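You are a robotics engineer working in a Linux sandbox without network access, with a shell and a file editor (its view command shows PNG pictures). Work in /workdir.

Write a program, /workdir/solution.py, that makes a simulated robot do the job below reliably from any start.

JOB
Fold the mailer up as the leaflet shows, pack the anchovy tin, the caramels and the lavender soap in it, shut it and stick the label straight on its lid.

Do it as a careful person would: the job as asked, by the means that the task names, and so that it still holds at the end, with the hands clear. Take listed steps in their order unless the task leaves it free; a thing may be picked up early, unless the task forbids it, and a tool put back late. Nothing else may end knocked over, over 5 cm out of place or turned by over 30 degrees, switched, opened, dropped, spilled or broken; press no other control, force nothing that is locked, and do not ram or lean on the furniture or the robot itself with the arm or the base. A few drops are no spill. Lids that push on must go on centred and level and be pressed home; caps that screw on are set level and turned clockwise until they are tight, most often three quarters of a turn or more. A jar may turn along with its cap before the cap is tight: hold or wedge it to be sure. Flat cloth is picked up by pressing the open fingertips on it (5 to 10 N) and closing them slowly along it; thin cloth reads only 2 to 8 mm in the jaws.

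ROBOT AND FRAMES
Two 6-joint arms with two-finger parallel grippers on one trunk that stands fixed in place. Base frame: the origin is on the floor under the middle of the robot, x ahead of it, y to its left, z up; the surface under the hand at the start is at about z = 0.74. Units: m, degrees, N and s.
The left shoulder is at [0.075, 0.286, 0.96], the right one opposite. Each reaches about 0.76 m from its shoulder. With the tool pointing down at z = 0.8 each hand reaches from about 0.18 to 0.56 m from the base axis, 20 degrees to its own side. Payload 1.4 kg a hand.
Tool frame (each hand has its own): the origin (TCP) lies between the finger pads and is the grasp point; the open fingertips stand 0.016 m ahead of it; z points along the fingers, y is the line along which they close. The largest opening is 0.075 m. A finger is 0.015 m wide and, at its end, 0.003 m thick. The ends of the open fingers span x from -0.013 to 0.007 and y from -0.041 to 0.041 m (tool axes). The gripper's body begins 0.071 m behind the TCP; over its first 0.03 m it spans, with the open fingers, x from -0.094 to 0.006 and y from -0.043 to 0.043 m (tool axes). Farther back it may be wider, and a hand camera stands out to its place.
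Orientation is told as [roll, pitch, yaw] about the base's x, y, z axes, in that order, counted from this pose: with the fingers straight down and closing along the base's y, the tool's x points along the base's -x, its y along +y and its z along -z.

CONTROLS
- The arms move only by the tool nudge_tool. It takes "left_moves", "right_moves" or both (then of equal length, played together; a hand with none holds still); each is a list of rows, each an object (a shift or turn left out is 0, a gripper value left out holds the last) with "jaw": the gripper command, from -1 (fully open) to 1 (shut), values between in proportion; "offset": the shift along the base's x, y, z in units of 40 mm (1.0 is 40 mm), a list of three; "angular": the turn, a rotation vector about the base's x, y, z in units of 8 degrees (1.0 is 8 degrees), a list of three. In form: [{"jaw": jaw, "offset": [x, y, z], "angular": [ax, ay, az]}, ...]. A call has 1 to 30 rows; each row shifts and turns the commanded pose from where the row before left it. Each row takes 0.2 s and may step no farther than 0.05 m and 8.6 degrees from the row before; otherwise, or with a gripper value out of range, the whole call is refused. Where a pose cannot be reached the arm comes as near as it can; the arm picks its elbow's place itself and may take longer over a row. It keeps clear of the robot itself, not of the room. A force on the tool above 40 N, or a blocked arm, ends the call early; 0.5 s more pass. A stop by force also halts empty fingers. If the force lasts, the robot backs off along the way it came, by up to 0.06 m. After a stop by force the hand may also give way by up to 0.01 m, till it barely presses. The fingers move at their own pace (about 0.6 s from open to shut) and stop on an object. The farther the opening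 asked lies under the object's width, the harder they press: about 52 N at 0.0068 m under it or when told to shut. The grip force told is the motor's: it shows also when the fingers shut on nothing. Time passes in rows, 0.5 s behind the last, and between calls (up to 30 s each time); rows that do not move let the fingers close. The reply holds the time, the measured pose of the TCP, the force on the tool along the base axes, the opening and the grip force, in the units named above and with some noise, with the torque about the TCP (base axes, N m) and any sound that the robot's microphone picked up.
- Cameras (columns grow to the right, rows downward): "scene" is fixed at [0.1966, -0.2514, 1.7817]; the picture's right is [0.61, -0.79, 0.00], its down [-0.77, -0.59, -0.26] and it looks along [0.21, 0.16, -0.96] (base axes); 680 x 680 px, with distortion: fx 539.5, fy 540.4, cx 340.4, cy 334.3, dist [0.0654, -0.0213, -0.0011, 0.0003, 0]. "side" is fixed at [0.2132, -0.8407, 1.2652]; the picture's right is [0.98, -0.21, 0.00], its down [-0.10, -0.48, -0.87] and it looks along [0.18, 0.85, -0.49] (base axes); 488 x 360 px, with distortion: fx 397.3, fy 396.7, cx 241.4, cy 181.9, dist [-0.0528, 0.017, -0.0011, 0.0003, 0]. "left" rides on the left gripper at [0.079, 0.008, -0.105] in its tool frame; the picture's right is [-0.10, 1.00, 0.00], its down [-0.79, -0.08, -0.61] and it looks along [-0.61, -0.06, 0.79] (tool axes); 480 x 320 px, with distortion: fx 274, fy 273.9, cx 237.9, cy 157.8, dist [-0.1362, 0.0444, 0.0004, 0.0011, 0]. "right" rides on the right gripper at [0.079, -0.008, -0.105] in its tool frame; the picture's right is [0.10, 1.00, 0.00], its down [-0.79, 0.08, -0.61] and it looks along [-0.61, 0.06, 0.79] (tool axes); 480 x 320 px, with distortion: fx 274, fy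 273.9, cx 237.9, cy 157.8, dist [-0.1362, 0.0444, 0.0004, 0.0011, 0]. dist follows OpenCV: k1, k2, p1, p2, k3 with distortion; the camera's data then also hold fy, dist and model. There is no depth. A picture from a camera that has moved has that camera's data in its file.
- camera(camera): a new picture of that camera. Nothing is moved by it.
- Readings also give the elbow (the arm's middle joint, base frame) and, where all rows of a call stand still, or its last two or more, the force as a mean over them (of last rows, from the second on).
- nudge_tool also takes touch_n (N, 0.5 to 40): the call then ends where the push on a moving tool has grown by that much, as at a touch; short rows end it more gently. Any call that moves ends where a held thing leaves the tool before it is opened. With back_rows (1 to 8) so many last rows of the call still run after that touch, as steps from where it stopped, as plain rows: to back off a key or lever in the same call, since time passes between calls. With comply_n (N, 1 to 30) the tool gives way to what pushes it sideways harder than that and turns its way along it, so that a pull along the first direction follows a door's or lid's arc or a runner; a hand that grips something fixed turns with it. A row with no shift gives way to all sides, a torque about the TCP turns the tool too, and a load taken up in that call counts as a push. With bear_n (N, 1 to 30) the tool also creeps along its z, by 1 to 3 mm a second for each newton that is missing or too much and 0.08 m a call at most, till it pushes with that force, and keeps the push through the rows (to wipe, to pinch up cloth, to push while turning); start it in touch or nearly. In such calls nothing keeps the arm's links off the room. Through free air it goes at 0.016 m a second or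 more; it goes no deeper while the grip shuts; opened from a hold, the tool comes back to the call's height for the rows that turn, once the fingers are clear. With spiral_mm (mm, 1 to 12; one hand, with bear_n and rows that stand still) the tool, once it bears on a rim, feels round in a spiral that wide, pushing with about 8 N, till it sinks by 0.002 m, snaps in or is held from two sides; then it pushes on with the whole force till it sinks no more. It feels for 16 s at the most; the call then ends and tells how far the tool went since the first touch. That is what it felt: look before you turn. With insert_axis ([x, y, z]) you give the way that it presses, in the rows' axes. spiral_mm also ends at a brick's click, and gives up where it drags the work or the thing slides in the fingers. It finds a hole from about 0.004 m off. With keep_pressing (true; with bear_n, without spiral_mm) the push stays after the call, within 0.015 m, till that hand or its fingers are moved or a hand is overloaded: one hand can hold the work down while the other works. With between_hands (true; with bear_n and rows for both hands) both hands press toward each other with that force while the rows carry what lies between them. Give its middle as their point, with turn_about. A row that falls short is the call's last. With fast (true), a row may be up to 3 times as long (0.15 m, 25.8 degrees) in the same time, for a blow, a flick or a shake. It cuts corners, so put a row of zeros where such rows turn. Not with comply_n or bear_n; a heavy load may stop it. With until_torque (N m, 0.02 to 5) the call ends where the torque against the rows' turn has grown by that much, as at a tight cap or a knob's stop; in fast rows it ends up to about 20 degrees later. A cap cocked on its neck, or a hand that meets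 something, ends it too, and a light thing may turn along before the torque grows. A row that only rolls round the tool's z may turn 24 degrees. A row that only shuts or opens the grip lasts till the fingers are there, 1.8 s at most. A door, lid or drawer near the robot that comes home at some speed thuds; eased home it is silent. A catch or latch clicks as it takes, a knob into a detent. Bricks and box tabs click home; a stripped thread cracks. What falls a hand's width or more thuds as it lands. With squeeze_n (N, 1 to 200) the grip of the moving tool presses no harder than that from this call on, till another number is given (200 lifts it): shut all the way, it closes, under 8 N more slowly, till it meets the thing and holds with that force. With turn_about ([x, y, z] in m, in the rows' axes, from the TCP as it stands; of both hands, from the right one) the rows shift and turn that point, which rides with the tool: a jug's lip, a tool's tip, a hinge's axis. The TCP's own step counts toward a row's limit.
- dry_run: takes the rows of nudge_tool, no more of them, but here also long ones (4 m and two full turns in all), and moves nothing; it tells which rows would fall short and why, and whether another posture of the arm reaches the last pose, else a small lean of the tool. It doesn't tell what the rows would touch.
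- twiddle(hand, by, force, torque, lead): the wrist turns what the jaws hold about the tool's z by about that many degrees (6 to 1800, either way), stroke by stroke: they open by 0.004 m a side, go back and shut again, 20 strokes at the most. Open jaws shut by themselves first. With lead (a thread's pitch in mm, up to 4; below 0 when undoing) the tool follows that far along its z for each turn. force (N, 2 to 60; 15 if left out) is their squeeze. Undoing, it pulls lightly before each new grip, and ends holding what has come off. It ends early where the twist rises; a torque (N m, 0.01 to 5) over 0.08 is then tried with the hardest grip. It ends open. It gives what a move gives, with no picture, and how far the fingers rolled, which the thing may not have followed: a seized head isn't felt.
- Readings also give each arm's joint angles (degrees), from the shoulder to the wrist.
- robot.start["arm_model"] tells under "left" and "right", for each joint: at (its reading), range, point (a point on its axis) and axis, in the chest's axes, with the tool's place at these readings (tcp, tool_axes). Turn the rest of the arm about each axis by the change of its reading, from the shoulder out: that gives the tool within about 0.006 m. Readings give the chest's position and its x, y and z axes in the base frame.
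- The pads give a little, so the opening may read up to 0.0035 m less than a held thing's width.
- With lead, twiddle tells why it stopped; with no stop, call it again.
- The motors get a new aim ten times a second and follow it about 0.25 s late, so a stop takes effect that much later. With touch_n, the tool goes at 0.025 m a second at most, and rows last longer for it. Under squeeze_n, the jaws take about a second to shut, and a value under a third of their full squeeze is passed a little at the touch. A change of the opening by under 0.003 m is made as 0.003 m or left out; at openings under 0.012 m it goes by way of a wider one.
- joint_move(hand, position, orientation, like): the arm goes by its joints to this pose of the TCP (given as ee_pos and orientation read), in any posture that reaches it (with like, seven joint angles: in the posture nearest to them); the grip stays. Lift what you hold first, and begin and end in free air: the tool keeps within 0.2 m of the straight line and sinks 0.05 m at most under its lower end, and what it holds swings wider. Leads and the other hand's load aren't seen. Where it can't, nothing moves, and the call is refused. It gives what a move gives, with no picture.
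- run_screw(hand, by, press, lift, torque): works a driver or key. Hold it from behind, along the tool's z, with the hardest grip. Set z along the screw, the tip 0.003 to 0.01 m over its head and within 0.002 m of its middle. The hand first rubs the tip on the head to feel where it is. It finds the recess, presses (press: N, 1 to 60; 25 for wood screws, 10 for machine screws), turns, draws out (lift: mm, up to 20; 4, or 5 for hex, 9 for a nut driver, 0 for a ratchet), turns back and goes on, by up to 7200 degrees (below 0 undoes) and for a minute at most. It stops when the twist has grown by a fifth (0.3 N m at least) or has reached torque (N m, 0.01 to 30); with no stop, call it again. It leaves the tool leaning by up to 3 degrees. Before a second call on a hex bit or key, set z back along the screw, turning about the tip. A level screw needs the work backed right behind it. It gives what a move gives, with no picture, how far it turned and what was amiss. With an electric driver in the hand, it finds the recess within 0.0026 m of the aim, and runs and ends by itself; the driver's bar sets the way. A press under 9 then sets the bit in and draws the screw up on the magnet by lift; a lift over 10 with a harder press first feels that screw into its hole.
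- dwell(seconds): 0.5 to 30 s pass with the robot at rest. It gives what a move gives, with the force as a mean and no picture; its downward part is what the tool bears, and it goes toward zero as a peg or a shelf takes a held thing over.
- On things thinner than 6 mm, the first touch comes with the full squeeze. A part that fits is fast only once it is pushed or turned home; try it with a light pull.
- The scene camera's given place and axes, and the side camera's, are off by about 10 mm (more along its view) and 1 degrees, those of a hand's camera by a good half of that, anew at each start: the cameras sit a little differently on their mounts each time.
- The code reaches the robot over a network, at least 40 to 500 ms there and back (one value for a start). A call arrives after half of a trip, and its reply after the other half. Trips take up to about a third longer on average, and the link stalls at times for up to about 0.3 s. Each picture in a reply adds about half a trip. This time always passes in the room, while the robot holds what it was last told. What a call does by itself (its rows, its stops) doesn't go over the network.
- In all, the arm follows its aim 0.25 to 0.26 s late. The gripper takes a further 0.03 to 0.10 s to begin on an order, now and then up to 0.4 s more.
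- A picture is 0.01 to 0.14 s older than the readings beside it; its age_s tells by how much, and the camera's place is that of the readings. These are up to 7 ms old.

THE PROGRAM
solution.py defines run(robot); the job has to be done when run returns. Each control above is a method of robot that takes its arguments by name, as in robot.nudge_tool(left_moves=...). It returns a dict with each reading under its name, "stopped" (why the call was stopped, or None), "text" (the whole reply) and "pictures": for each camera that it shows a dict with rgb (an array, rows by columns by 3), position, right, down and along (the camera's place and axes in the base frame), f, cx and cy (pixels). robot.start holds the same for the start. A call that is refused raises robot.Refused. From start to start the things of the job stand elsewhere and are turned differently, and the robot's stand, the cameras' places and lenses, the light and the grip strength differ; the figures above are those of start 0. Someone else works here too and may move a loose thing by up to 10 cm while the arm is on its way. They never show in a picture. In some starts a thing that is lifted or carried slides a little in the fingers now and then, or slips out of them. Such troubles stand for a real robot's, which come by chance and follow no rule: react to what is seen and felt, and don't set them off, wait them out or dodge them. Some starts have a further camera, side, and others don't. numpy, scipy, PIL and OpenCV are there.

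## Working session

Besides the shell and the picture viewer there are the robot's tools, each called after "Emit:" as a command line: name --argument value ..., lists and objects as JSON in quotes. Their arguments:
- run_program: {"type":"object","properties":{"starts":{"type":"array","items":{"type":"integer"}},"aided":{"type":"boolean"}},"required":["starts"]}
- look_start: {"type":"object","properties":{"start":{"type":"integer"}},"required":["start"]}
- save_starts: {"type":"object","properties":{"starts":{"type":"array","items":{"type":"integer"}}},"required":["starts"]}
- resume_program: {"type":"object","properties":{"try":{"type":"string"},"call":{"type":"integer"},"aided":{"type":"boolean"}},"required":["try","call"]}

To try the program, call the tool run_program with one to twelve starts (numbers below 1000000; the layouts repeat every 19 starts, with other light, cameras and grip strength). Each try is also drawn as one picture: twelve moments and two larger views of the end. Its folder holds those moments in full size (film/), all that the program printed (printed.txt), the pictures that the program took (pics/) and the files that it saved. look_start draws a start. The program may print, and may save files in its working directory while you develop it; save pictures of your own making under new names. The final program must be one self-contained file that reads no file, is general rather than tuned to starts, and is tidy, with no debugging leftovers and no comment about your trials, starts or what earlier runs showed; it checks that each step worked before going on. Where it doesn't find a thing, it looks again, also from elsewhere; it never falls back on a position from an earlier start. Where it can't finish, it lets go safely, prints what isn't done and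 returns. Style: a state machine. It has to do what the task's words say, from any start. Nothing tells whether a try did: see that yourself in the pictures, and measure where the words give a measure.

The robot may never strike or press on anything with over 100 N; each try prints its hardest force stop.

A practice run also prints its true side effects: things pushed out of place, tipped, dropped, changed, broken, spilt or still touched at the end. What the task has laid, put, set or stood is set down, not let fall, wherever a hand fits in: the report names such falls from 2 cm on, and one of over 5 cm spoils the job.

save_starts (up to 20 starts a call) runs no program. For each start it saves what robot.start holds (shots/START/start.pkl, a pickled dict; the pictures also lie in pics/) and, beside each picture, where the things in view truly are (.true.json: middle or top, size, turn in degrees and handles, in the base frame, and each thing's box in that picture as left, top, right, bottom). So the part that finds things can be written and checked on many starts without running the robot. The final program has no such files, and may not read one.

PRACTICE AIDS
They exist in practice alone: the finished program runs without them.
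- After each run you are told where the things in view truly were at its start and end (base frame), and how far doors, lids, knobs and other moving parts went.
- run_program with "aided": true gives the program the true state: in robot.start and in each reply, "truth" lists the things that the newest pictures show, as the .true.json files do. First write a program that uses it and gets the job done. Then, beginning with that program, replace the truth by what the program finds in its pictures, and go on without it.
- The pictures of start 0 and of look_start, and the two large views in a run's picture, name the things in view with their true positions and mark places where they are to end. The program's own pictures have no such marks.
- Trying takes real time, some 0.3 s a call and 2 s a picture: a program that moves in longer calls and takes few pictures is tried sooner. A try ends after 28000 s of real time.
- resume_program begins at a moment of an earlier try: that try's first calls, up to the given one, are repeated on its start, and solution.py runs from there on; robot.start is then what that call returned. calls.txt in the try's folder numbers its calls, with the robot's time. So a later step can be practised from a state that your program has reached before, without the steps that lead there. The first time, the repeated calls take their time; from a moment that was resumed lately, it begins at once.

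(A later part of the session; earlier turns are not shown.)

Emit:
run_program --starts '[316,317,318,319,320,321,322,323,324,325,326,327]'

```text
start 316: the program ran to its end; ended at 1676 s after 1152 calls; force stops 0; side effects: none; picture: runs/116_start316/film.png
truly, at the start (base frame, m): mailer middle [0.383, 0.053, 0.741], turned -105.0 degrees; anchovy tin middle [0.534, 0.307, 0.749], turned -177.0 degrees; mailer inside top [0.387, 0.052, 0.743], turned -105.0 degrees; caramels middle [0.347, 0.4, 0.749], turned -127.0 degrees; lavender soap middle [0.478, -0.255, 0.749], turned 84.0 degrees; label middle [0.666, -0.265, 0.815], turned -121.0 degrees; mailer left front ear middle [0.328, 0.193, 0.741], turned to -0.0 degrees (shut 90.0, open 0.0); mailer left outer wall middle [0.416, 0.179, 0.741], turned to -0.0 degrees (shut 90.0, open 0.0); mailer left wall top middle [0.425, 0.212, 0.741], turned to 0.0 degrees (shut 90.0, open 0.0); mailer left inner wall middle [0.434, 0.246, 0.741], turned to 0.0 degrees (shut 90.0, open 0.0); mailer front wall middle [0.296, 0.076, 0.741], turned to 0.0 degrees (shut 90.0, open 0.0); mailer left back ear middle [0.5, 0.147, 0.741], turned to 0.0 degrees (shut 90.0, open 0.0); mailer back wall middle [0.471, 0.03, 0.741], turned to -0.0 degrees (shut 90.0, open 0.0); mailer right front ear middle [0.266, -0.041, 0.741], turned to -0.0 degrees (shut 90.0, open 0.0); mailer left lid wing middle [0.585, 0.113, 0.741], turned to 0.0 degrees (shut 90.0, open 0.0); mailer right outer wall middle [0.35, -0.072, 0.741], turned to -0.0 degrees (shut 90.0, open 0.0)
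truly, at the end (base frame, m): label middle [0.393, -0.034, 0.804], turned -94.0 degrees; mailer right wall top middle [0.387, -0.104, 0.804], turned to 92.8 degrees (shut 90.0, open 0.0); mailer left wall top middle [0.403, 0.086, 0.804], turned to 93.2 degrees (shut 90.0, open 0.0); mailer right outer wall middle [0.387, -0.107, 0.773], turned to 89.6 degrees (shut 90.0, open 0.0); mailer left outer wall middle [0.403, 0.089, 0.773], turned to 89.6 degrees (shut 90.0, open 0.0); mailer right lid wing middle [0.388, -0.096, 0.779], turned to 89.5 degrees (shut 90.0, open 0.0); mailer right inner wall middle [0.387, -0.1, 0.773], turned to 86.6 degrees (shut 90.0, open 0.0); mailer left lid wing middle [0.403, 0.078, 0.779], turned to 90.0 degrees (shut 90.0, open 0.0); mailer left inner wall middle [0.403, 0.082, 0.773], turned to 86.2 degrees (shut 90.0, open 0.0); mailer front wall middle [0.336, -0.004, 0.773], turned to 89.3 degrees (shut 90.0, open 0.0); mailer lid middle [0.395, -0.009, 0.802], turned to 91.2 degrees (shut 90.0, open 0.0); mailer tuck flap middle [0.339, -0.004, 0.772], turned to 88.4 degrees (shut 90.0, open 0.0); mailer back wall middle [0.453, -0.014, 0.773], turned to 91.1 degrees (shut 90.0, open 0.0); label feeder middle [0.698, -0.284, 0.777], turned -121.0 degrees
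truly, parts that move: mailer left front ear turns from 90 (shut) to 0 (open) degrees: -0 at the start, -29.7 to 143.2 on the way, 89.5 at the end; mailer left outer wall turns from 90 (shut) to 0 (open) degrees: -0 at the start, -0 to 90.4 on the way, 89.6 at the end; mailer left wall top turns from 90 (shut) to 0 (open) degrees: 0 at the start, 0 to 98.3 on the way, 93.2 at the end; mailer left inner wall turns from 90 (shut) to 0 (open) degrees: 0 at the start, 0 to 107.9 on the way, 86.2 at the end; mailer front wall turns from 90 (shut) to 0 (open) degrees: 0 at the start, 0 to 147.5 on the way, 89.3 at the end; mailer left back ear turns from 90 (shut) to 0 (open) degrees: 0 at the start, -25.4 to 141.3 on the way, 90 at the end; mailer back wall turns from 90 (shut) to 0 (open) degrees: -0 at the start, -0 to 101.2 on the way, 91.1 at the end; mailer right front ear turns from 90 (shut) to 0 (open) degrees: -0 at the start, -29.7 to 140 on the way, 89.5 at the end
146 s: crease the front and back walls
317 s: raise the back wall
371 s: stand the back wall up
435 s: stand the front wall up
502 s: fold the right front ear in
566 s: fold the left front ear in
630 s: fold the right back ear in
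767 s: fold the left back ear in
829 s: raise the right side
902 s: roll the right side in
1028 s: raise the left side
1100 s: roll the left side in
1174 s: pack the anchovy tin
1208 s: pack the caramels
1247 s: pack the lavender soap
While working (pack the lavender soap): stopped in row 5 (right hand): the held thing left the tool; the commanded pose is now the measured one
1281 s: pack the lavender soap
1324 s: draw the goods off the walls
1324 s: fold the right wing in
1392 s: fold the left wing in
1456 s: crease the tuck flap
1516 s: shut the lid
1575 s: stick the label on
The mailer is folded, packed, shut and labelled.

start 317: the program ran to its end; ended at 2126 s after 1414 calls; force stops 0; side effects: none; picture: runs/116_start317/film.png
truly, at the start (base frame, m): mailer middle [0.41, 0.092, 0.741], turned 36.0 degrees; anchovy tin middle [0.361, 0.457, 0.749], turned 150.0 degrees; mailer inside top [0.408, 0.096, 0.743], turned 36.0 degrees; caramels middle [0.493, 0.484, 0.749], turned 135.0 degrees; lavender soap middle [0.268, -0.131, 0.749], turned 137.0 degrees; label middle [0.583, -0.142, 0.815], turned -89.0 degrees; mailer left wall top middle [0.277, -0.005, 0.741], turned to 0.0 degrees (shut 90.0, open 0.0); mailer left inner wall middle [0.249, -0.025, 0.741], turned to 0.0 degrees (shut 90.0, open 0.0); mailer lid middle [0.304, 0.237, 0.741], turned to -0.0 degrees (shut 90.0, open 0.0); mailer left outer wall middle [0.305, 0.016, 0.741], turned to -0.0 degrees (shut 90.0, open 0.0); mailer back wall middle [0.357, 0.166, 0.741], turned to -0.0 degrees (shut 90.0, open 0.0); mailer left back ear middle [0.26, 0.093, 0.741], turned to 0.0 degrees (shut 90.0, open 0.0); mailer tuck flap middle [0.254, 0.306, 0.741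], turned to -0.0 degrees (shut 90.0, open 0.0); mailer right lid wing middle [0.393, 0.303, 0.741], turned to 0.0 degrees (shut 90.0, open 0.0); mailer left front ear middle [0.365, -0.051, 0.741], turned to -0.0 degrees (shut 90.0, open 0.0); mailer left lid wing middle [0.215, 0.173, 0.741], turned to 0.0 degrees (shut 90.0, open 0.0)
truly, at the end (base frame, m): label middle [0.346, -0.027, 0.804], turned -99.0 degrees; mailer right wall top middle [0.333, -0.099, 0.804], turned to 93.5 degrees (shut 90.0, open 0.0); mailer left wall top middle [0.364, 0.089, 0.804], turned to 93.2 degrees (shut 90.0, open 0.0); mailer right outer wall middle [0.332, -0.102, 0.773], turned to 89.6 degrees (shut 90.0, open 0.0); mailer left outer wall middle [0.364, 0.092, 0.773], turned to 89.6 degrees (shut 90.0, open 0.0); mailer right lid wing middle [0.335, -0.091, 0.779], turned to 89.5 degrees (shut 90.0, open 0.0); mailer right inner wall middle [0.333, -0.095, 0.773], turned to 85.9 degrees (shut 90.0, open 0.0); mailer left inner wall middle [0.363, 0.085, 0.773], turned to 86.1 degrees (shut 90.0, open 0.0); mailer left lid wing middle [0.363, 0.08, 0.779], turned to 91.6 degrees (shut 90.0, open 0.0); mailer lid middle [0.348, -0.005, 0.802], turned to 91.2 degrees (shut 90.0, open 0.0); mailer front wall middle [0.29, 0.005, 0.773], turned to 89.3 degrees (shut 90.0, open 0.0); mailer tuck flap middle [0.293, 0.004, 0.772], turned to 88.4 degrees (shut 90.0, open 0.0); mailer back wall middle [0.406, -0.014, 0.773], turned to 91.1 degrees (shut 90.0, open 0.0); label feeder middle [0.62, -0.141, 0.777], turned -89.0 degrees
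truly, parts that move: mailer left wall top turns from 90 (shut) to 0 (open) degrees: 0 at the start, 0 to 98.3 on the way, 93.2 at the end; mailer left inner wall turns from 90 (shut) to 0 (open) degrees: 0 at the start, 0 to 106.6 on the way, 86.1 at the end; mailer lid turns from 90 (shut) to 0 (open) degrees: -0 at the start, -15.9 to 91.2 on the way, 91.2 at the end; mailer left outer wall turns from 90 (shut) to 0 (open) degrees: -0 at the start, -0 to 90.4 on the way, 89.6 at the end; mailer back wall turns from 90 (shut) to 0 (open) degrees: -0 at the start, -0 to 99.6 on the way, 91.1 at the end; mailer left back ear turns from 90 (shut) to 0 (open) degrees: 0 at the start, -25.1 to 141.5 on the way, 89.5 at the end; mailer tuck flap turns from 90 (shut) to 0 (open) degrees: -0 at the start, -0.1 to 125.6 on the way, 88.4 at the end; mailer right lid wing turns from 90 (shut) to 0 (open) degrees: 0 at the start, 0 to 150.6 on the way, 89.5 at the end
464 s: crease the front and back walls
596 s: raise the back wall
778 s: stand the back wall up
847 s: stand the front wall up
919 s: fold the right front ear in
989 s: fold the left front ear in
1059 s: fold the right back ear in
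1177 s: fold the left back ear in
1243 s: raise the right side
1323 s: roll the right side in
1455 s: raise the left side
1534 s: roll the left side in
1614 s: pack the anchovy tin
1654 s: pack the caramels
1698 s: pack the lavender soap
1739 s: draw the goods off the walls
1739 s: fold the right wing in
1818 s: fold the left wing in
1890 s: crease the tuck flap
1953 s: shut the lid
2014 s: stick the label on
The mailer is folded, packed, shut and labelled.

start 318: the program ran to its end; ended at 1766 s after 1190 calls; force stops 0; side effects: none; picture: runs/116_start318/film.png
truly, at the start (base frame, m): mailer middle [0.396, 0.078, 0.741], turned -107.0 degrees; anchovy tin middle [0.443, 0.373, 0.749], turned -145.0 degrees; mailer inside top [0.4, 0.077, 0.743], turned -107.0 degrees; caramels middle [0.598, 0.279, 0.749], turned 106.0 degrees; lavender soap middle [0.349, -0.236, 0.749], turned -80.0 degrees; label middle [0.589, -0.28, 0.815], turned -95.0 degrees; mailer left front ear middle [0.347, 0.221, 0.741], turned to -0.0 degrees (shut 90.0, open 0.0); mailer left outer wall middle [0.435, 0.203, 0.741], turned to -0.0 degrees (shut 90.0, open 0.0); mailer front wall middle [0.31, 0.105, 0.741], turned to 0.0 degrees (shut 90.0, open 0.0); mailer left wall top middle [0.445, 0.236, 0.741], turned to 0.0 degrees (shut 90.0, open 0.0); mailer left inner wall middle [0.455, 0.269, 0.741], turned to 0.0 degrees (shut 90.0, open 0.0); mailer right front ear middle [0.275, -0.011, 0.741], turned to -0.0 degrees (shut 90.0, open 0.0); mailer right inner wall middle [0.337, -0.112, 0.741], turned to 0.0 degrees (shut 90.0, open 0.0); mailer right wall top middle [0.347, -0.079, 0.741], turned to 0.0 degrees (shut 90.0, open 0.0); mailer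 right outer wall middle [0.358, -0.046, 0.741], turned to -0.0 degrees (shut 90.0, open 0.0); mailer left back ear middle [0.517, 0.168, 0.741], turned to 0.0 degrees (shut 90.0, open 0.0)
truly, at the end (base frame, m): mailer middle [0.382, -0.017, 0.741], turned -94.0 degrees; label middle [0.382, -0.04, 0.804], turned -94.0 degrees; mailer left wall top middle [0.389, 0.078, 0.804], turned to 93.2 degrees (shut 90.0, open 0.0); mailer right wall top middle [0.375, -0.112, 0.804], turned to 93.0 degrees (shut 90.0, open 0.0); mailer left outer wall middle [0.389, 0.081, 0.773], turned to 89.6 degrees (shut 90.0, open 0.0); mailer right outer wall middle [0.375, -0.115, 0.773], turned to 89.6 degrees (shut 90.0, open 0.0); mailer left inner wall middle [0.389, 0.074, 0.773], turned to 86.1 degrees (shut 90.0, open 0.0); mailer left lid wing middle [0.389, 0.068, 0.779], turned to 93.3 degrees (shut 90.0, open 0.0); mailer right inner wall middle [0.375, -0.108, 0.773], turned to 86.3 degrees (shut 90.0, open 0.0); mailer right lid wing middle [0.376, -0.103, 0.779], turned to 91.3 degrees (shut 90.0, open 0.0); mailer lid middle [0.382, -0.017, 0.802], turned to 91.2 degrees (shut 90.0, open 0.0); mailer front wall middle [0.323, -0.013, 0.773], turned to 89.3 degrees (shut 90.0, open 0.0); mailer tuck flap middle [0.326, -0.013, 0.772], turned to 88.4 degrees (shut 90.0, open 0.0); mailer back wall middle [0.44, -0.021, 0.773], turned to 91.1 degrees (shut 90.0, open 0.0); label feeder middle [0.626, -0.283, 0.777], turned -95.0 degrees
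truly, parts that move: mailer left front ear turns from 90 (shut) to 0 (open) degrees: -0 at the start, -27.2 to 143.9 on the way, 89.5 at the end; mailer left outer wall turns from 90 (shut) to 0 (open) degrees: -0 at the start, -0 to 90.4 on the way, 89.6 at the end; mailer front wall turns from 90 (shut) to 0 (open) degrees: 0 at the start, 0 to 146.2 on the way, 89.3 at the end; mailer left wall top turns from 90 (shut) to 0 (open) degrees: 0 at the start, -0.2 to 99.8 on the way, 93.2 at the end; mailer left inner wall turns from 90 (shut) to 0 (open) degrees: 0 at the start, 0 to 110.4 on the way, 86.1 at the end; mailer right front ear turns from 90 (shut) to 0 (open) degrees: -0 at the start, -27.2 to 140.1 on the way, 89.5 at the end; mailer right inner wall turns from 90 (shut) to 0 (open) degrees: 0 at the start, 0 to 110 on the way, 86.3 at the end; mailer right wall top turns from 90 (shut) to 0 (open) degrees: 0 at the start, -0.2 to 99 on the way, 93 at the end
146 s: crease the front and back walls
341 s: raise the back wall
398 s: stand the back wall up
464 s: stand the front wall up
534 s: fold the right front ear in
599 s: fold the left front ear in
664 s: fold the right back ear in
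834 s: fold the left back ear in
896 s: raise the right side
973 s: roll the right side in
1105 s: raise the left side
1182 s: roll the left side in
1260 s: pack the anchovy tin
1300 s: pack the caramels
1363 s: pack the lavender soap
1403 s: draw the goods off the walls
1403 s: fold the right wing in
1474 s: fold the left wing in
1543 s: crease the tuck flap
1605 s: shut the lid
1660 s: stick the label on
The mailer is folded, packed, shut and labelled.

start 319: the program ran to its end; ended at 1924 s after 1199 calls; force stops 0; side effects: none; picture: runs/116_start319/film.png
truly, at the start (base frame, m): mailer middle [0.464, 0.012, 0.741], turned 174.0 degrees; anchovy tin middle [0.525, 0.335, 0.749], turned -155.0 degrees; mailer inside top [0.464, 0.008, 0.743], turned 174.0 degrees; caramels middle [0.364, 0.21, 0.749], turned 62.0 degrees; lavender soap middle [0.447, -0.347, 0.749], turned -161.0 degrees; label middle [0.588, -0.379, 0.815], turned -88.0 degrees; mailer right lid wing middle [0.334, -0.155, 0.741], turned to 0.0 degrees (shut 90.0, open 0.0); mailer right front ear middle [0.354, 0.114, 0.741], turned to -0.0 degrees (shut 90.0, open 0.0); mailer lid middle [0.444, -0.167, 0.741], turned to -0.0 degrees (shut 90.0, open 0.0); mailer tuck flap middle [0.435, -0.251, 0.741], turned to -0.0 degrees (shut 90.0, open 0.0); mailer right back ear middle [0.334, -0.063, 0.741], turned to 0.0 degrees (shut 90.0, open 0.0); mailer front wall middle [0.475, 0.101, 0.741], turned to 0.0 degrees (shut 90.0, open 0.0); mailer right outer wall middle [0.335, 0.026, 0.741], turned to -0.0 degrees (shut 90.0, open 0.0); mailer right wall top middle [0.301, 0.03, 0.741], turned to -0.0 degrees (shut 90.0, open 0.0); mailer back wall middle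 [0.454, -0.079, 0.741], turned to -0.0 degrees (shut 90.0, open 0.0); mailer right inner wall middle [0.267, 0.034, 0.741], turned to -0.0 degrees (shut 90.0, open 0.0)
truly, at the end (base frame, m): label middle [0.375, -0.01, 0.804], turned -90.0 degrees; mailer left wall top middle [0.375, 0.106, 0.804], turned to 93.8 degrees (shut 90.0, open 0.0); mailer right wall top middle [0.37, -0.085, 0.804], turned to 92.9 degrees (shut 90.0, open 0.0); mailer left outer wall middle [0.375, 0.109, 0.773], turned to 89.6 degrees (shut 90.0, open 0.0); mailer right outer wall middle [0.37, -0.088, 0.773], turned to 89.6 degrees (shut 90.0, open 0.0); mailer left inner wall middle [0.375, 0.102, 0.773], turned to 85.5 degrees (shut 90.0, open 0.0); mailer left lid wing middle [0.375, 0.097, 0.779], turned to 92.0 degrees (shut 90.0, open 0.0); mailer right inner wall middle [0.37, -0.081, 0.773], turned to 86.4 degrees (shut 90.0, open 0.0); mailer right lid wing middle [0.371, -0.076, 0.779], turned to 91.9 degrees (shut 90.0, open 0.0); mailer lid middle [0.373, 0.01, 0.802], turned to 91.1 degrees (shut 90.0, open 0.0); mailer front wall middle [0.313, 0.012, 0.773], turned to 89.2 degrees (shut 90.0, open 0.0); mailer tuck flap middle [0.316, 0.012, 0.772], turned to 88.5 degrees (shut 90.0, open 0.0); mailer back wall middle [0.431, 0.009, 0.773], turned to 91.2 degrees (shut 90.0, open 0.0); label feeder middle [0.625, -0.377, 0.777], turned -88.0 degrees
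truly, parts that move: mailer right lid wing turns from 90 (shut) to 0 (open) degrees: 0 at the start, 0 to 154.5 on the way, 91.9 at the end; mailer right front ear turns from 90 (shut) to 0 (open) degrees: -0 at the start, -29.5 to 140.8 on the way, 89.5 at the end; mailer lid turns from 90 (shut) to 0 (open) degrees: -0 at the start, -15.9 to 91.1 on the way, 91.1 at the end; mailer tuck flap turns from 90 (shut) to 0 (open) degrees: -0 at the start, -0 to 133.1 on the way, 88.5 at the end; mailer right back ear turns from 90 (shut) to 0 (open) degrees: 0 at the start, -27.8 to 143 on the way, 89.5 at the end; mailer front wall turns from 90 (shut) to 0 (open) degrees: 0 at the start, 0 to 147.4 on the way, 89.2 at the end; mailer right outer wall turns from 90 (shut) to 0 (open) degrees: -0 at the start, -0 to 90.6 on the way, 89.6 at the end; mailer right wall top turns from 90 (shut) to 0 (open) degrees: -0 at the start, -0.1 to 97.7 on the way, 92.9 at the end
324 s: crease the front and back walls
457 s: raise the back wall
521 s: stand the back wall up
593 s: stand the front wall up
668 s: fold the right front ear in
740 s: fold the left front ear in
866 s: fold the right back ear in
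935 s: fold the left back ear in
1007 s: raise the right side
1088 s: roll the right side in
1227 s: raise the left side
1309 s: roll the left side in
1391 s: pack the anchovy tin
1436 s: pack the caramels
1482 s: pack the lavender soap
1526 s: draw the goods off the walls
1526 s: fold the right wing in
1613 s: fold the left wing in
1685 s: crease the tuck flap
1747 s: shut the lid
1809 s: stick the label on
The mailer is folded, packed, shut and labelled.

start 320: the program ran to its end; ended at 2184 s after 1315 calls; force stops 0; side effects: none; picture: runs/116_start320/film.png
truly, at the start (base frame, m): mailer middle [0.417, 0.116, 0.741], turned -24.0 degrees; anchovy tin middle [0.565, 0.548, 0.749], turned -89.0 degrees; mailer inside top [0.419, 0.119, 0.743], turned -24.0 degrees; caramels middle [0.393, 0.486, 0.749], turned 142.0 degrees; lavender soap middle [0.484, -0.262, 0.749], turned -167.0 degrees; label middle [0.59, -0.247, 0.815], turned -77.0 degrees; mailer left lid wing middle [0.388, 0.325, 0.741], turned to 0.0 degrees (shut 90.0, open 0.0); mailer left back ear middle [0.342, 0.246, 0.741], turned to 0.0 degrees (shut 90.0, open 0.0); mailer left wall top middle [0.266, 0.182, 0.741], turned to -0.0 degrees (shut 90.0, open 0.0); mailer left outer wall middle [0.298, 0.168, 0.741], turned to -0.0 degrees (shut 90.0, open 0.0); mailer left inner wall middle [0.235, 0.195, 0.741], turned to -0.0 degrees (shut 90.0, open 0.0); mailer lid middle [0.489, 0.28, 0.741], turned to -0.0 degrees (shut 90.0, open 0.0); mailer back wall middle [0.453, 0.199, 0.741], turned to -0.0 degrees (shut 90.0, open 0.0); mailer tuck flap middle [0.523, 0.358, 0.741], turned to -0.0 degrees (shut 90.0, open 0.0); mailer left front ear middle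 [0.27, 0.083, 0.741], turned to -0.0 degrees (shut 90.0, open 0.0); mailer right lid wing middle [0.59, 0.236, 0.741], turned to 0.0 degrees (shut 90.0, open 0.0)
truly, at the end (base frame, m): label middle [0.365, -0.029, 0.804], turned -104.0 degrees; mailer right wall top middle [0.345, -0.1, 0.804], turned to 93.0 degrees (shut 90.0, open 0.0); mailer left wall top middle [0.388, 0.085, 0.804], turned to 92.8 degrees (shut 90.0, open 0.0); mailer right outer wall middle [0.344, -0.104, 0.773], turned to 89.6 degrees (shut 90.0, open 0.0); mailer right lid wing middle [0.347, -0.093, 0.779], turned to 89.0 degrees (shut 90.0, open 0.0); mailer right inner wall middle [0.346, -0.097, 0.773], turned to 86.3 degrees (shut 90.0, open 0.0); mailer left outer wall middle [0.389, 0.088, 0.773], turned to 89.6 degrees (shut 90.0, open 0.0); mailer left inner wall middle [0.387, 0.081, 0.773], turned to 86.5 degrees (shut 90.0, open 0.0); mailer left lid wing middle [0.387, 0.075, 0.779], turned to 93.9 degrees (shut 90.0, open 0.0); mailer front wall middle [0.309, 0.006, 0.773], turned to 89.3 degrees (shut 90.0, open 0.0); mailer tuck flap middle [0.312, 0.005, 0.772], turned to 88.4 degrees (shut 90.0, open 0.0); mailer lid middle [0.367, -0.008, 0.802], turned to 91.2 degrees (shut 90.0, open 0.0); mailer back wall middle [0.423, -0.021, 0.773], turned to 91.1 degrees (shut 90.0, open 0.0); label feeder middle [0.626, -0.239, 0.777], turned -77.0 degrees
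truly, parts that move: mailer left lid wing turns from 90 (shut) to 0 (open) degrees: 0 at the start, -5.6 to 157.7 on the way, 93.9 at the end; mailer left back ear turns from 90 (shut) to 0 (open) degrees: 0 at the start, -31.4 to 139.2 on the way, 89.6 at the end; mailer left wall top turns from 90 (shut) to 0 (open) degrees: -0 at the start, -0.1 to 99.8 on the way, 92.8 at the end; mailer left outer wall turns from 90 (shut) to 0 (open) degrees: -0 at the start, -0 to 90.4 on the way, 89.6 at the end; mailer left inner wall turns from 90 (shut) to 0 (open) degrees: -0 at the start, -0 to 110.7 on the way, 86.5 at the end; mailer lid turns from 90 (shut) to 0 (open) degrees: -0 at the start, -16.1 to 91.2 on the way, 91.2 at the end; mailer back wall turns from 90 (shut) to 0 (open) degrees: -0 at the start, -0 to 99.7 on the way, 91.1 at the end; mailer tuck flap turns from 90 (shut) to 0 (open) degrees: -0 at the start, -0.9 to 116.4 on the way, 88.4 at the end
273 s: crease the front and back walls
428 s: raise the back wall
495 s: stand the back wall up
570 s: stand the front wall up
649 s: fold the right front ear in
813 s: fold the left front ear in
925 s: fold the right back ear in
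1056 s: fold the left back ear in
1126 s: raise the right side
1211 s: roll the right side in
1357 s: raise the left side
1442 s: roll the left side in
1528 s: pack the anchovy tin
1598 s: pack the caramels
1647 s: pack the lavender soap
1693 s: draw the goods off the walls
1693 s: fold the right wing in
1783 s: fold the right wing in
1854 s: fold the left wing in
1928 s: crease the tuck flap
1994 s: shut the lid
2060 s: stick the label on
The mailer is folded, packed, shut and labelled.

start 321: the program ran to its end; ended at 1931 s after 1174 calls; force stops 0; side effects: none; picture: runs/116_start321/film.png
truly, at the start (base frame, m): mailer middle [0.382, -0.047, 0.741], turned -53.0 degrees; anchovy tin middle [0.43, 0.351, 0.749], turned 74.0 degrees; mailer inside top [0.386, -0.044, 0.743], turned -53.0 degrees; caramels middle [0.312, 0.268, 0.749], turned -127.0 degrees; lavender soap middle [0.624, -0.251, 0.749], turned -39.0 degrees; label middle [0.489, -0.431, 0.815], turned -110.0 degrees; mailer left wall top middle [0.284, 0.086, 0.741], turned to 0.0 degrees (shut 90.0, open 0.0); mailer left inner wall middle [0.264, 0.113, 0.741], turned to 0.0 degrees (shut 90.0, open 0.0); mailer left outer wall middle [0.305, 0.058, 0.741], turned to -0.0 degrees (shut 90.0, open 0.0); mailer left back ear middle [0.382, 0.104, 0.741], turned to 0.0 degrees (shut 90.0, open 0.0); mailer left front ear middle [0.239, -0.003, 0.741], turned to -0.0 degrees (shut 90.0, open 0.0); mailer front wall middle [0.31, -0.101, 0.741], turned to 0.0 degrees (shut 90.0, open 0.0); mailer left lid wing middle [0.461, 0.149, 0.741], turned to 0.0 degrees (shut 90.0, open 0.0); mailer right front ear middle [0.383, -0.197, 0.741], turned to -0.0 degrees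 (shut 90.0, open 0.0); mailer back wall middle [0.455, 0.007, 0.741], turned to -0.0 degrees (shut 90.0, open 0.0); mailer right outer wall middle [0.46, -0.151, 0.741], turned to -0.0 degrees (shut 90.0, open 0.0)
truly, at the end (base frame, m): label middle [0.347, -0.034, 0.804], turned -96.0 degrees; mailer right wall top middle [0.338, -0.108, 0.804], turned to 92.9 degrees (shut 90.0, open 0.0); mailer left wall top middle [0.363, 0.081, 0.804], turned to 93.7 degrees (shut 90.0, open 0.0); mailer right outer wall middle [0.338, -0.111, 0.773], turned to 89.6 degrees (shut 90.0, open 0.0); mailer right inner wall middle [0.339, -0.104, 0.773], turned to 86.5 degrees (shut 90.0, open 0.0); mailer right lid wing middle [0.34, -0.099, 0.779], turned to 92.1 degrees (shut 90.0, open 0.0); mailer left outer wall middle [0.364, 0.084, 0.773], turned to 89.6 degrees (shut 90.0, open 0.0); mailer left lid wing middle [0.363, 0.073, 0.779], turned to 89.1 degrees (shut 90.0, open 0.0); mailer left inner wall middle [0.363, 0.077, 0.773], turned to 85.6 degrees (shut 90.0, open 0.0); mailer lid middle [0.351, -0.013, 0.802], turned to 91.2 degrees (shut 90.0, open 0.0); mailer front wall middle [0.292, -0.005, 0.773], turned to 89.3 degrees (shut 90.0, open 0.0); mailer tuck flap middle [0.295, -0.006, 0.772], turned to 88.4 degrees (shut 90.0, open 0.0); mailer back wall middle [0.409, -0.021, 0.773], turned to 91.1 degrees (shut 90.0, open 0.0); label feeder middle [0.523, -0.444, 0.777], turned -110.0 degrees
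truly, parts that move: mailer left wall top turns from 90 (shut) to 0 (open) degrees: 0 at the start, -0.1 to 98.2 on the way, 93.7 at the end; mailer left inner wall turns from 90 (shut) to 0 (open) degrees: 0 at the start, 0 to 108.2 on the way, 85.6 at the end; mailer left outer wall turns from 90 (shut) to 0 (open) degrees: -0 at the start, -0 to 90.4 on the way, 89.6 at the end; mailer left back ear turns from 90 (shut) to 0 (open) degrees: 0 at the start, -29.4 to 139.1 on the way, 89.5 at the end; mailer left front ear turns from 90 (shut) to 0 (open) degrees: -0 at the start, -27.9 to 143.1 on the way, 89.5 at the end; mailer front wall turns from 90 (shut) to 0 (open) degrees: 0 at the start, 0 to 147 on the way, 89.3 at the end; mailer left lid wing turns from 90 (shut) to 0 (open) degrees: 0 at the start, -4.6 to 149.9 on the way, 89.1 at the end; mailer right front ear turns from 90 (shut) to 0 (open) degrees: -0 at the start, -27.9 to 141.8 on the way, 89.5 at the end
95 s: crease the front and back walls
265 s: crease the front and back walls
510 s: raise the back wall
570 s: stand the back wall up
642 s: stand the front wall up
717 s: fold the right front ear in
790 s: fold the left front ear in
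862 s: fold the right back ear in
934 s: fold the left back ear in
1005 s: raise the right side
1088 s: roll the right side in
1226 s: raise the left side
1308 s: roll the left side in
1391 s: pack the anchovy tin
1438 s: pack the caramels
1484 s: pack the lavender soap
1532 s: draw the goods off the walls
1532 s: fold the right wing in
1618 s: fold the left wing in
1693 s: crease the tuck flap
1757 s: shut the lid
1818 s: stick the label on
The mailer is folded, packed, shut and labelled.

start 322: the program ran to its end; ended at 2106 s after 1406 calls; force stops 0; side effects: none; picture: runs/116_start322/film.png
truly, at the start (base frame, m): mailer middle [0.396, 0.134, 0.741], turned -99.0 degrees; anchovy tin middle [0.507, 0.402, 0.749], turned 10.0 degrees; mailer inside top [0.4, 0.133, 0.743], turned -99.0 degrees; caramels middle [0.603, 0.294, 0.749], turned 163.0 degrees; lavender soap middle [0.647, -0.117, 0.749], turned -95.0 degrees; label middle [0.402, -0.26, 0.815], turned -75.0 degrees; mailer left front ear middle [0.328, 0.268, 0.741], turned to -0.0 degrees (shut 90.0, open 0.0); mailer left wall top middle [0.423, 0.297, 0.741], turned to 0.0 degrees (shut 90.0, open 0.0); mailer left outer wall middle [0.417, 0.262, 0.741], turned to -0.0 degrees (shut 90.0, open 0.0); mailer left inner wall middle [0.428, 0.331, 0.741], turned to 0.0 degrees (shut 90.0, open 0.0); mailer right inner wall middle [0.363, -0.062, 0.741], turned to 0.0 degrees (shut 90.0, open 0.0); mailer right front ear middle [0.288, 0.029, 0.741], turned to -0.0 degrees (shut 90.0, open 0.0); mailer right wall top middle [0.368, -0.028, 0.741], turned to 0.0 degrees (shut 90.0, open 0.0); mailer right outer wall middle [0.374, 0.006, 0.741], turned to -0.0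 degrees (shut 90.0, open 0.0); mailer left back ear middle [0.504, 0.239, 0.741], turned to 0.0 degrees (shut 90.0, open 0.0); mailer front wall middle [0.307, 0.149, 0.741], turned to 0.0 degrees (shut 90.0, open 0.0)
truly, at the end (base frame, m): label middle [0.382, -0.044, 0.804], turned -95.0 degrees; label feeder middle [0.438, -0.251, 0.777], turned -75.0 degrees; mailer right wall top middle [0.371, -0.118, 0.804], turned to 92.7 degrees (shut 90.0, open 0.0); mailer left wall top middle [0.398, 0.07, 0.804], turned to 93.6 degrees (shut 90.0, open 0.0); mailer right outer wall middle [0.37, -0.122, 0.773], turned to 89.6 degrees (shut 90.0, open 0.0); mailer right lid wing middle [0.373, -0.111, 0.779], turned to 89.0 degrees (shut 90.0, open 0.0); mailer right inner wall middle [0.371, -0.114, 0.773], turned to 86.6 degrees (shut 90.0, open 0.0); mailer left outer wall middle [0.398, 0.074, 0.773], turned to 89.6 degrees (shut 90.0, open 0.0); mailer left inner wall middle [0.397, 0.066, 0.773], turned to 85.8 degrees (shut 90.0, open 0.0); mailer left lid wing middle [0.397, 0.062, 0.779], turned to 90.7 degrees (shut 90.0, open 0.0); mailer front wall middle [0.326, -0.016, 0.773], turned to 89.3 degrees (shut 90.0, open 0.0); mailer tuck flap middle [0.329, -0.016, 0.772], turned to 88.4 degrees (shut 90.0, open 0.0); mailer lid middle [0.385, -0.024, 0.802], turned to 91.2 degrees (shut 90.0, open 0.0); mailer back wall middle [0.442, -0.032, 0.773], turned to 91.1 degrees (shut 90.0, open 0.0)
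truly, parts that move: mailer left front ear turns from 90 (shut) to 0 (open) degrees: -0 at the start, -28 to 141.8 on the way, 89.5 at the end; mailer left wall top turns from 90 (shut) to 0 (open) degrees: 0 at the start, 0 to 99.8 on the way, 93.6 at the end; mailer left outer wall turns from 90 (shut) to 0 (open) degrees: -0 at the start, -0 to 90.4 on the way, 89.6 at the end; mailer left inner wall turns from 90 (shut) to 0 (open) degrees: 0 at the start, 0 to 107.4 on the way, 85.8 at the end; mailer right inner wall turns from 90 (shut) to 0 (open) degrees: 0 at the start, 0 to 110.2 on the way, 86.6 at the end; mailer right front ear turns from 90 (shut) to 0 (open) degrees: -0 at the start, -28 to 141 on the way, 89.5 at the end; mailer right wall top turns from 90 (shut) to 0 (open) degrees: 0 at the start, -0.5 to 97.8 on the way, 92.7 at the end; mailer right outer wall turns from 90 (shut) to 0 (open) degrees: -0 at the start, -0 to 90.5 on the way, 89.6 at the end
156 s: crease the front and back walls
281 s: raise the back wall
339 s: stand the back wall up
406 s: stand the front wall up
478 s: fold the right front ear in
618 s: fold the left front ear in
684 s: fold the right back ear in
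797 s: fold the left back ear in
862 s: raise the right side
940 s: roll the right side in
1072 s: raise the left side
1149 s: roll the left side in
1227 s: pack the anchovy tin
1270 s: pack the caramels
1331 s: pack the lavender soap
1396 s: draw the goods off the walls
1396 s: fold the right wing in
1470 s: fold the right wing in
1539 s: fold the right wing in
1607 s: fold the right wing in
1721 s: fold the left wing in
1878 s: crease the tuck flap
1938 s: shut the lid
1998 s: stick the label on
The mailer is folded, packed, shut and labelled.

start 323: the program ran to its end; ended at 1782 s after 1167 calls; force stops 0; side effects: none; picture: runs/116_start323/film.png
truly, at the start (base frame, m): mailer middle [0.416, -0.055, 0.741], turned -89.0 degrees; anchovy tin middle [0.647, 0.217, 0.749], turned 6.0 degrees; mailer inside top [0.42, -0.055, 0.743], turned -89.0 degrees; caramels middle [0.363, 0.35, 0.749], turned -70.0 degrees; lavender soap middle [0.34, -0.371, 0.749], turned -23.0 degrees; label middle [0.469, -0.357, 0.815], turned -68.0 degrees; mailer right front ear middle [0.329, -0.178, 0.741], turned to -0.0 degrees (shut 90.0, open 0.0); mailer left front ear middle [0.324, 0.064, 0.741], turned to -0.0 degrees (shut 90.0, open 0.0); mailer right wall top middle [0.419, -0.22, 0.741], turned to 0.0 degrees (shut 90.0, open 0.0); mailer right outer wall middle [0.418, -0.185, 0.741], turned to -0.0 degrees (shut 90.0, open 0.0); mailer right inner wall middle [0.42, -0.254, 0.741], turned to 0.0 degrees (shut 90.0, open 0.0); mailer left wall top middle [0.413, 0.11, 0.741], turned to 0.0 degrees (shut 90.0, open 0.0); mailer left inner wall middle [0.412, 0.144, 0.741], turned to 0.0 degrees (shut 90.0, open 0.0); mailer left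 outer wall middle [0.413, 0.075, 0.741], turned to -0.0 degrees (shut 90.0, open 0.0); mailer front wall middle [0.326, -0.057, 0.741], turned to 0.0 degrees (shut 90.0, open 0.0); mailer right back ear middle [0.507, -0.174, 0.741], turned to 0.0 degrees (shut 90.0, open 0.0)
truly, at the end (base frame, m): mailer middle [0.373, -0.018, 0.741], turned -91.0 degrees; label middle [0.369, -0.034, 0.804], turned -91.0 degrees; mailer left wall top middle [0.375, 0.077, 0.804], turned to 93.6 degrees (shut 90.0, open 0.0); mailer right wall top middle [0.371, -0.113, 0.804], turned to 92.9 degrees (shut 90.0, open 0.0); mailer left outer wall middle [0.375, 0.081, 0.773], turned to 89.6 degrees (shut 90.0, open 0.0); mailer right outer wall middle [0.371, -0.116, 0.773], turned to 89.6 degrees (shut 90.0, open 0.0); mailer left inner wall middle [0.375, 0.073, 0.773], turned to 85.7 degrees (shut 90.0, open 0.0); mailer left lid wing middle [0.375, 0.068, 0.779], turned to 91.9 degrees (shut 90.0, open 0.0); mailer right lid wing middle [0.372, -0.105, 0.779], turned to 90.4 degrees (shut 90.0, open 0.0); mailer right inner wall middle [0.371, -0.109, 0.773], turned to 86.4 degrees (shut 90.0, open 0.0); label feeder middle [0.503, -0.344, 0.777], turned -68.0 degrees; mailer lid middle [0.373, -0.018, 0.802], turned to 91.1 degrees (shut 90.0, open 0.0); mailer front wall middle [0.313, -0.017, 0.773], turned to 89.2 degrees (shut 90.0, open 0.0); mailer tuck flap middle [0.316, -0.017, 0.772], turned to 88.5 degrees (shut 90.0, open 0.0); mailer back wall middle [0.431, -0.019, 0.773], turned to 91.2 degrees (shut 90.0, open 0.0)
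truly, parts that move: mailer right front ear turns from 90 (shut) to 0 (open) degrees: -0 at the start, -28.4 to 140.2 on the way, 89.5 at the end; mailer left front ear turns from 90 (shut) to 0 (open) degrees: -0 at the start, -28.4 to 141.7 on the way, 89.5 at the end; mailer right wall top turns from 90 (shut) to 0 (open) degrees: 0 at the start, -0.1 to 97.4 on the way, 92.9 at the end; mailer right outer wall turns from 90 (shut) to 0 (open) degrees: -0 at the start, -0 to 90.9 on the way, 89.6 at the end; mailer right inner wall turns from 90 (shut) to 0 (open) degrees: 0 at the start, 0 to 110.3 on the way, 86.4 at the end; mailer left wall top turns from 90 (shut) to 0 (open) degrees: 0 at the start, -0.1 to 98.5 on the way, 93.6 at the end; mailer left inner wall turns from 90 (shut) to 0 (open) degrees: 0 at the start, 0 to 107.1 on the way, 85.7 at the end; mailer left outer wall turns from 90 (shut) to 0 (open) degrees: -0 at the start, -0 to 90.4 on the way, 89.6 at the end
256 s: crease the front and back walls
392 s: raise the back wall
453 s: stand the back wall up
522 s: stand the front wall up
592 s: fold the right front ear in
661 s: fold the left front ear in
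728 s: fold the right back ear in
796 s: fold the left back ear in
864 s: raise the right side
941 s: roll the right side in
1074 s: raise the left side
1153 s: roll the left side in
1231 s: pack the anchovy tin
1273 s: pack the caramels
1316 s: pack the lavender soap
1356 s: draw the goods off the walls
1356 s: fold the right wing in
1436 s: fold the left wing in
1546 s: crease the tuck flap
1606 s: shut the lid
1669 s: stick the label on
The mailer is folded, packed, shut and labelled.

start 324: the program ran to its end; ended at 1295 s after 792 calls; force stops 0; side effects: none; picture: runs/116_start324/film.png
truly, at the start (base frame, m): mailer middle [0.272, 0.178, 0.741], turned -104.0 degrees; anchovy tin middle [0.459, 0.404, 0.749], turned -3.0 degrees; mailer inside top [0.275, 0.177, 0.743], turned -104.0 degrees; caramels middle [0.498, 0.548, 0.749], turned -111.0 degrees; lavender soap middle [0.343, -0.112, 0.749], turned -152.0 degrees; label middle [0.464, -0.121, 0.815], turned -120.0 degrees; mailer right wall top middle [0.232, 0.018, 0.741], turned to 0.0 degrees (shut 90.0, open 0.0); mailer left inner wall middle [0.32, 0.371, 0.741], turned to 0.0 degrees (shut 90.0, open 0.0); mailer right inner wall middle [0.223, -0.015, 0.741], turned to 0.0 degrees (shut 90.0, open 0.0); mailer right outer wall middle [0.24, 0.052, 0.741], turned to -0.0 degrees (shut 90.0, open 0.0); mailer right back ear middle [0.329, 0.039, 0.741], turned to 0.0 degrees (shut 90.0, open 0.0); mailer left wall top middle [0.311, 0.338, 0.741], turned to 0.0 degrees (shut 90.0, open 0.0); mailer left outer wall middle [0.303, 0.304, 0.741], turned to -0.0 degrees (shut 90.0, open 0.0); mailer right front ear middle [0.156, 0.082, 0.741], turned to -0.0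 degrees (shut 90.0, open 0.0); mailer right lid wing middle [0.42, 0.028, 0.741], turned to 0.0 degrees (shut 90.0, open 0.0); mailer left front ear middle [0.214, 0.317, 0.741], turned to -0.0 degrees (shut 90.0, open 0.0)
truly, at the end (base frame, m): mailer middle [0.362, 0.167, 0.75], turned -49.0 degrees; anchovy tin middle [0.364, 0.583, 0.749], turned -2.0 degrees; mailer inside top [0.365, 0.17, 0.75], turned -49.0 degrees; caramels middle [0.498, 0.548, 0.749], turned -111.0 degrees; lavender soap middle [0.343, -0.112, 0.749], turned -152.0 degrees; label middle [0.464, -0.121, 0.815], turned -120.0 degrees; mailer right front ear middle [0.381, 0.023, 0.779], turned to -0.0 degrees (shut 90.0, open 0.0); mailer left back ear middle [0.349, 0.317, 0.742], turned to 0.3 degrees (shut 90.0, open 0.0); mailer left inner wall middle [0.231, 0.318, 0.751], turned to -0.0 degrees (shut 90.0, open 0.0); mailer left lid wing middle [0.425, 0.368, 0.742], turned to 0.1 degrees (shut 90.0, open 0.0); mailer left wall top middle [0.254, 0.292, 0.75], turned to 0.1 degrees (shut 90.0, open 0.0); mailer left outer wall middle [0.276, 0.266, 0.75], turned to 0.7 degrees (shut 90.0, open 0.0); mailer front wall middle [0.301, 0.115, 0.78], turned to 37.0 degrees (shut 90.0, open 0.0); label feeder middle [0.496, -0.139, 0.777], turned -120.0 degrees; mailer left front ear middle [0.222, 0.207, 0.779], turned to -0.3 degrees (shut 90.0, open 0.0); mailer right wall top middle [0.47, 0.043, 0.75], turned to 0.2 degrees (shut 90.0, open 0.0)
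truly, parts that move: mailer right wall top turns from 90 (shut) to 0 (open) degrees: 0 at the start, 0 to 0.2 on the way, 0.2 at the end; mailer left inner wall turns from 90 (shut) to 0 (open) degrees: 0 at the start, 0 to 0 on the way, -0 at the end; mailer right inner wall turns from 90 (shut) to 0 (open) degrees: 0 at the start, 0 to 0 on the way, -0 at the end; mailer right outer wall turns from 90 (shut) to 0 (open) degrees: -0 at the start, -0 to 3.5 on the way, 0.7 at the end; mailer right back ear turns from 90 (shut) to 0 (open) degrees: 0 at the start, -0.1 to 0.2 on the way, 0.1 at the end; mailer left wall top turns from 90 (shut) to 0 (open) degrees: 0 at the start, 0 to 0.2 on the way, 0.1 at the end; mailer left outer wall turns from 90 (shut) to 0 (open) degrees: -0 at the start, -0 to 3.9 on the way, 0.7 at the end; mailer right front ear turns from 90 (shut) to 0 (open) degrees: -0 at the start, -0 to -0 on the way, -0 at the end
243 s: crease the front and back walls
356 s: crease the front and back walls
While working (crease the front and back walls): the left hand can't reach [0.286 0.239 0.799]
619 s: crease the front and back walls
709 s: crease the front and back walls
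854 s: crease the front and back walls
1002 s: crease the front and back walls
1147 s: crease the front and back walls
Not done: crease the front and back walls; raise the back wall; stand the back wall up; stand the front wall up; fold the right front ear in; fold the left front ear in; fold the right back ear in; fold the left back ear in; raise the right side; roll the right side in; raise the left side; roll the left side in; pack the anchovy tin; pack the caramels; pack the lavender soap; draw the goods off the walls; fold the right wing in; fold the left wing in; crease the tuck flap; shut the lid; stick the label on

start 325: the program ran to its end; ended at 2161 s after 1372 calls; force stops 0; side effects: none; picture: runs/116_start325/film.png
truly, at the start (base frame, m): mailer middle [0.342, 0.137, 0.741], turned -54.0 degrees; anchovy tin middle [0.639, 0.304, 0.749], turned -92.0 degrees; mailer inside top [0.345, 0.139, 0.743], turned -54.0 degrees; caramels middle [0.457, 0.469, 0.749], turned -97.0 degrees; lavender soap middle [0.386, -0.253, 0.749], turned -18.0 degrees; label middle [0.551, -0.223, 0.815], turned -113.0 degrees; mailer left back ear middle [0.343, 0.287, 0.741], turned to 0.0 degrees (shut 90.0, open 0.0); mailer left outer wall middle [0.266, 0.242, 0.741], turned to -0.0 degrees (shut 90.0, open 0.0); mailer right front ear middle [0.341, -0.014, 0.741], turned to -0.0 degrees (shut 90.0, open 0.0); mailer left wall top middle [0.245, 0.271, 0.741], turned to 0.0 degrees (shut 90.0, open 0.0); mailer back wall middle [0.415, 0.19, 0.741], turned to -0.0 degrees (shut 90.0, open 0.0); mailer left inner wall middle [0.225, 0.298, 0.741], turned to 0.0 degrees (shut 90.0, open 0.0); mailer left front ear middle [0.199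, 0.183, 0.741], turned to -0.0 degrees (shut 90.0, open 0.0); mailer left lid wing middle [0.423, 0.332, 0.741], turned to 0.0 degrees (shut 90.0, open 0.0); mailer right wall top middle [0.438, 0.003, 0.741], turned to 0.0 degrees (shut 90.0, open 0.0); mailer right inner wall middle [0.458, -0.025, 0.741], turned to 0.0 degrees (shut 90.0, open 0.0)
truly, at the end (base frame, m): label middle [0.38, -0.008, 0.804], turned -94.0 degrees; mailer right wall top middle [0.374, -0.08, 0.804], turned to 93.1 degrees (shut 90.0, open 0.0); mailer left wall top middle [0.39, 0.109, 0.804], turned to 94.4 degrees (shut 90.0, open 0.0); mailer right outer wall middle [0.373, -0.084, 0.773], turned to 89.6 degrees (shut 90.0, open 0.0); mailer left outer wall middle [0.39, 0.113, 0.773], turned to 89.6 degrees (shut 90.0, open 0.0); mailer left inner wall middle [0.389, 0.105, 0.773], turned to 85.0 degrees (shut 90.0, open 0.0); mailer right inner wall middle [0.374, -0.077, 0.773], turned to 86.2 degrees (shut 90.0, open 0.0); mailer left lid wing middle [0.389, 0.1, 0.779], turned to 92.7 degrees (shut 90.0, open 0.0); mailer right lid wing middle [0.375, -0.071, 0.779], turned to 94.4 degrees (shut 90.0, open 0.0); mailer lid middle [0.382, 0.014, 0.802], turned to 91.2 degrees (shut 90.0, open 0.0); mailer front wall middle [0.322, 0.019, 0.773], turned to 89.2 degrees (shut 90.0, open 0.0); mailer tuck flap middle [0.325, 0.019, 0.772], turned to 88.4 degrees (shut 90.0, open 0.0); label feeder middle [0.585, -0.237, 0.777], turned -113.0 degrees
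truly, parts that move: mailer left back ear turns from 90 (shut) to 0 (open) degrees: 0 at the start, -26.9 to 152.7 on the way, 89.7 at the end; mailer left outer wall turns from 90 (shut) to 0 (open) degrees: -0 at the start, -0 to 90.4 on the way, 89.6 at the end; mailer right front ear turns from 90 (shut) to 0 (open) degrees: -0 at the start, -28.2 to 139.2 on the way, 89.5 at the end; mailer left wall top turns from 90 (shut) to 0 (open) degrees: 0 at the start, -0.1 to 98.3 on the way, 94.4 at the end; mailer back wall turns from 90 (shut) to 0 (open) degrees: -0 at the start, -0 to 101 on the way, 91.1 at the end; mailer left inner wall turns from 90 (shut) to 0 (open) degrees: 0 at the start, 0 to 107.6 on the way, 85 at the end; mailer left front ear turns from 90 (shut) to 0 (open) degrees: -0 at the start, -28.2 to 141.1 on the way, 89.5 at the end; mailer left lid wing turns from 90 (shut) to 0 (open) degrees: 0 at the start, -6.1 to 155.4 on the way, 92.7 at the end
While arranging (crease the front and back walls): an arm fell short of its path
386 s: crease the front and back walls
518 s: raise the back wall
579 s: stand the back wall up
648 s: stand the front wall up
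721 s: fold the right front ear in
791 s: fold the left front ear in
989 s: fold the right back ear in
1056 s: fold the left back ear in
1187 s: raise the right side
1265 s: roll the right side in
1403 s: fold the left back ear in
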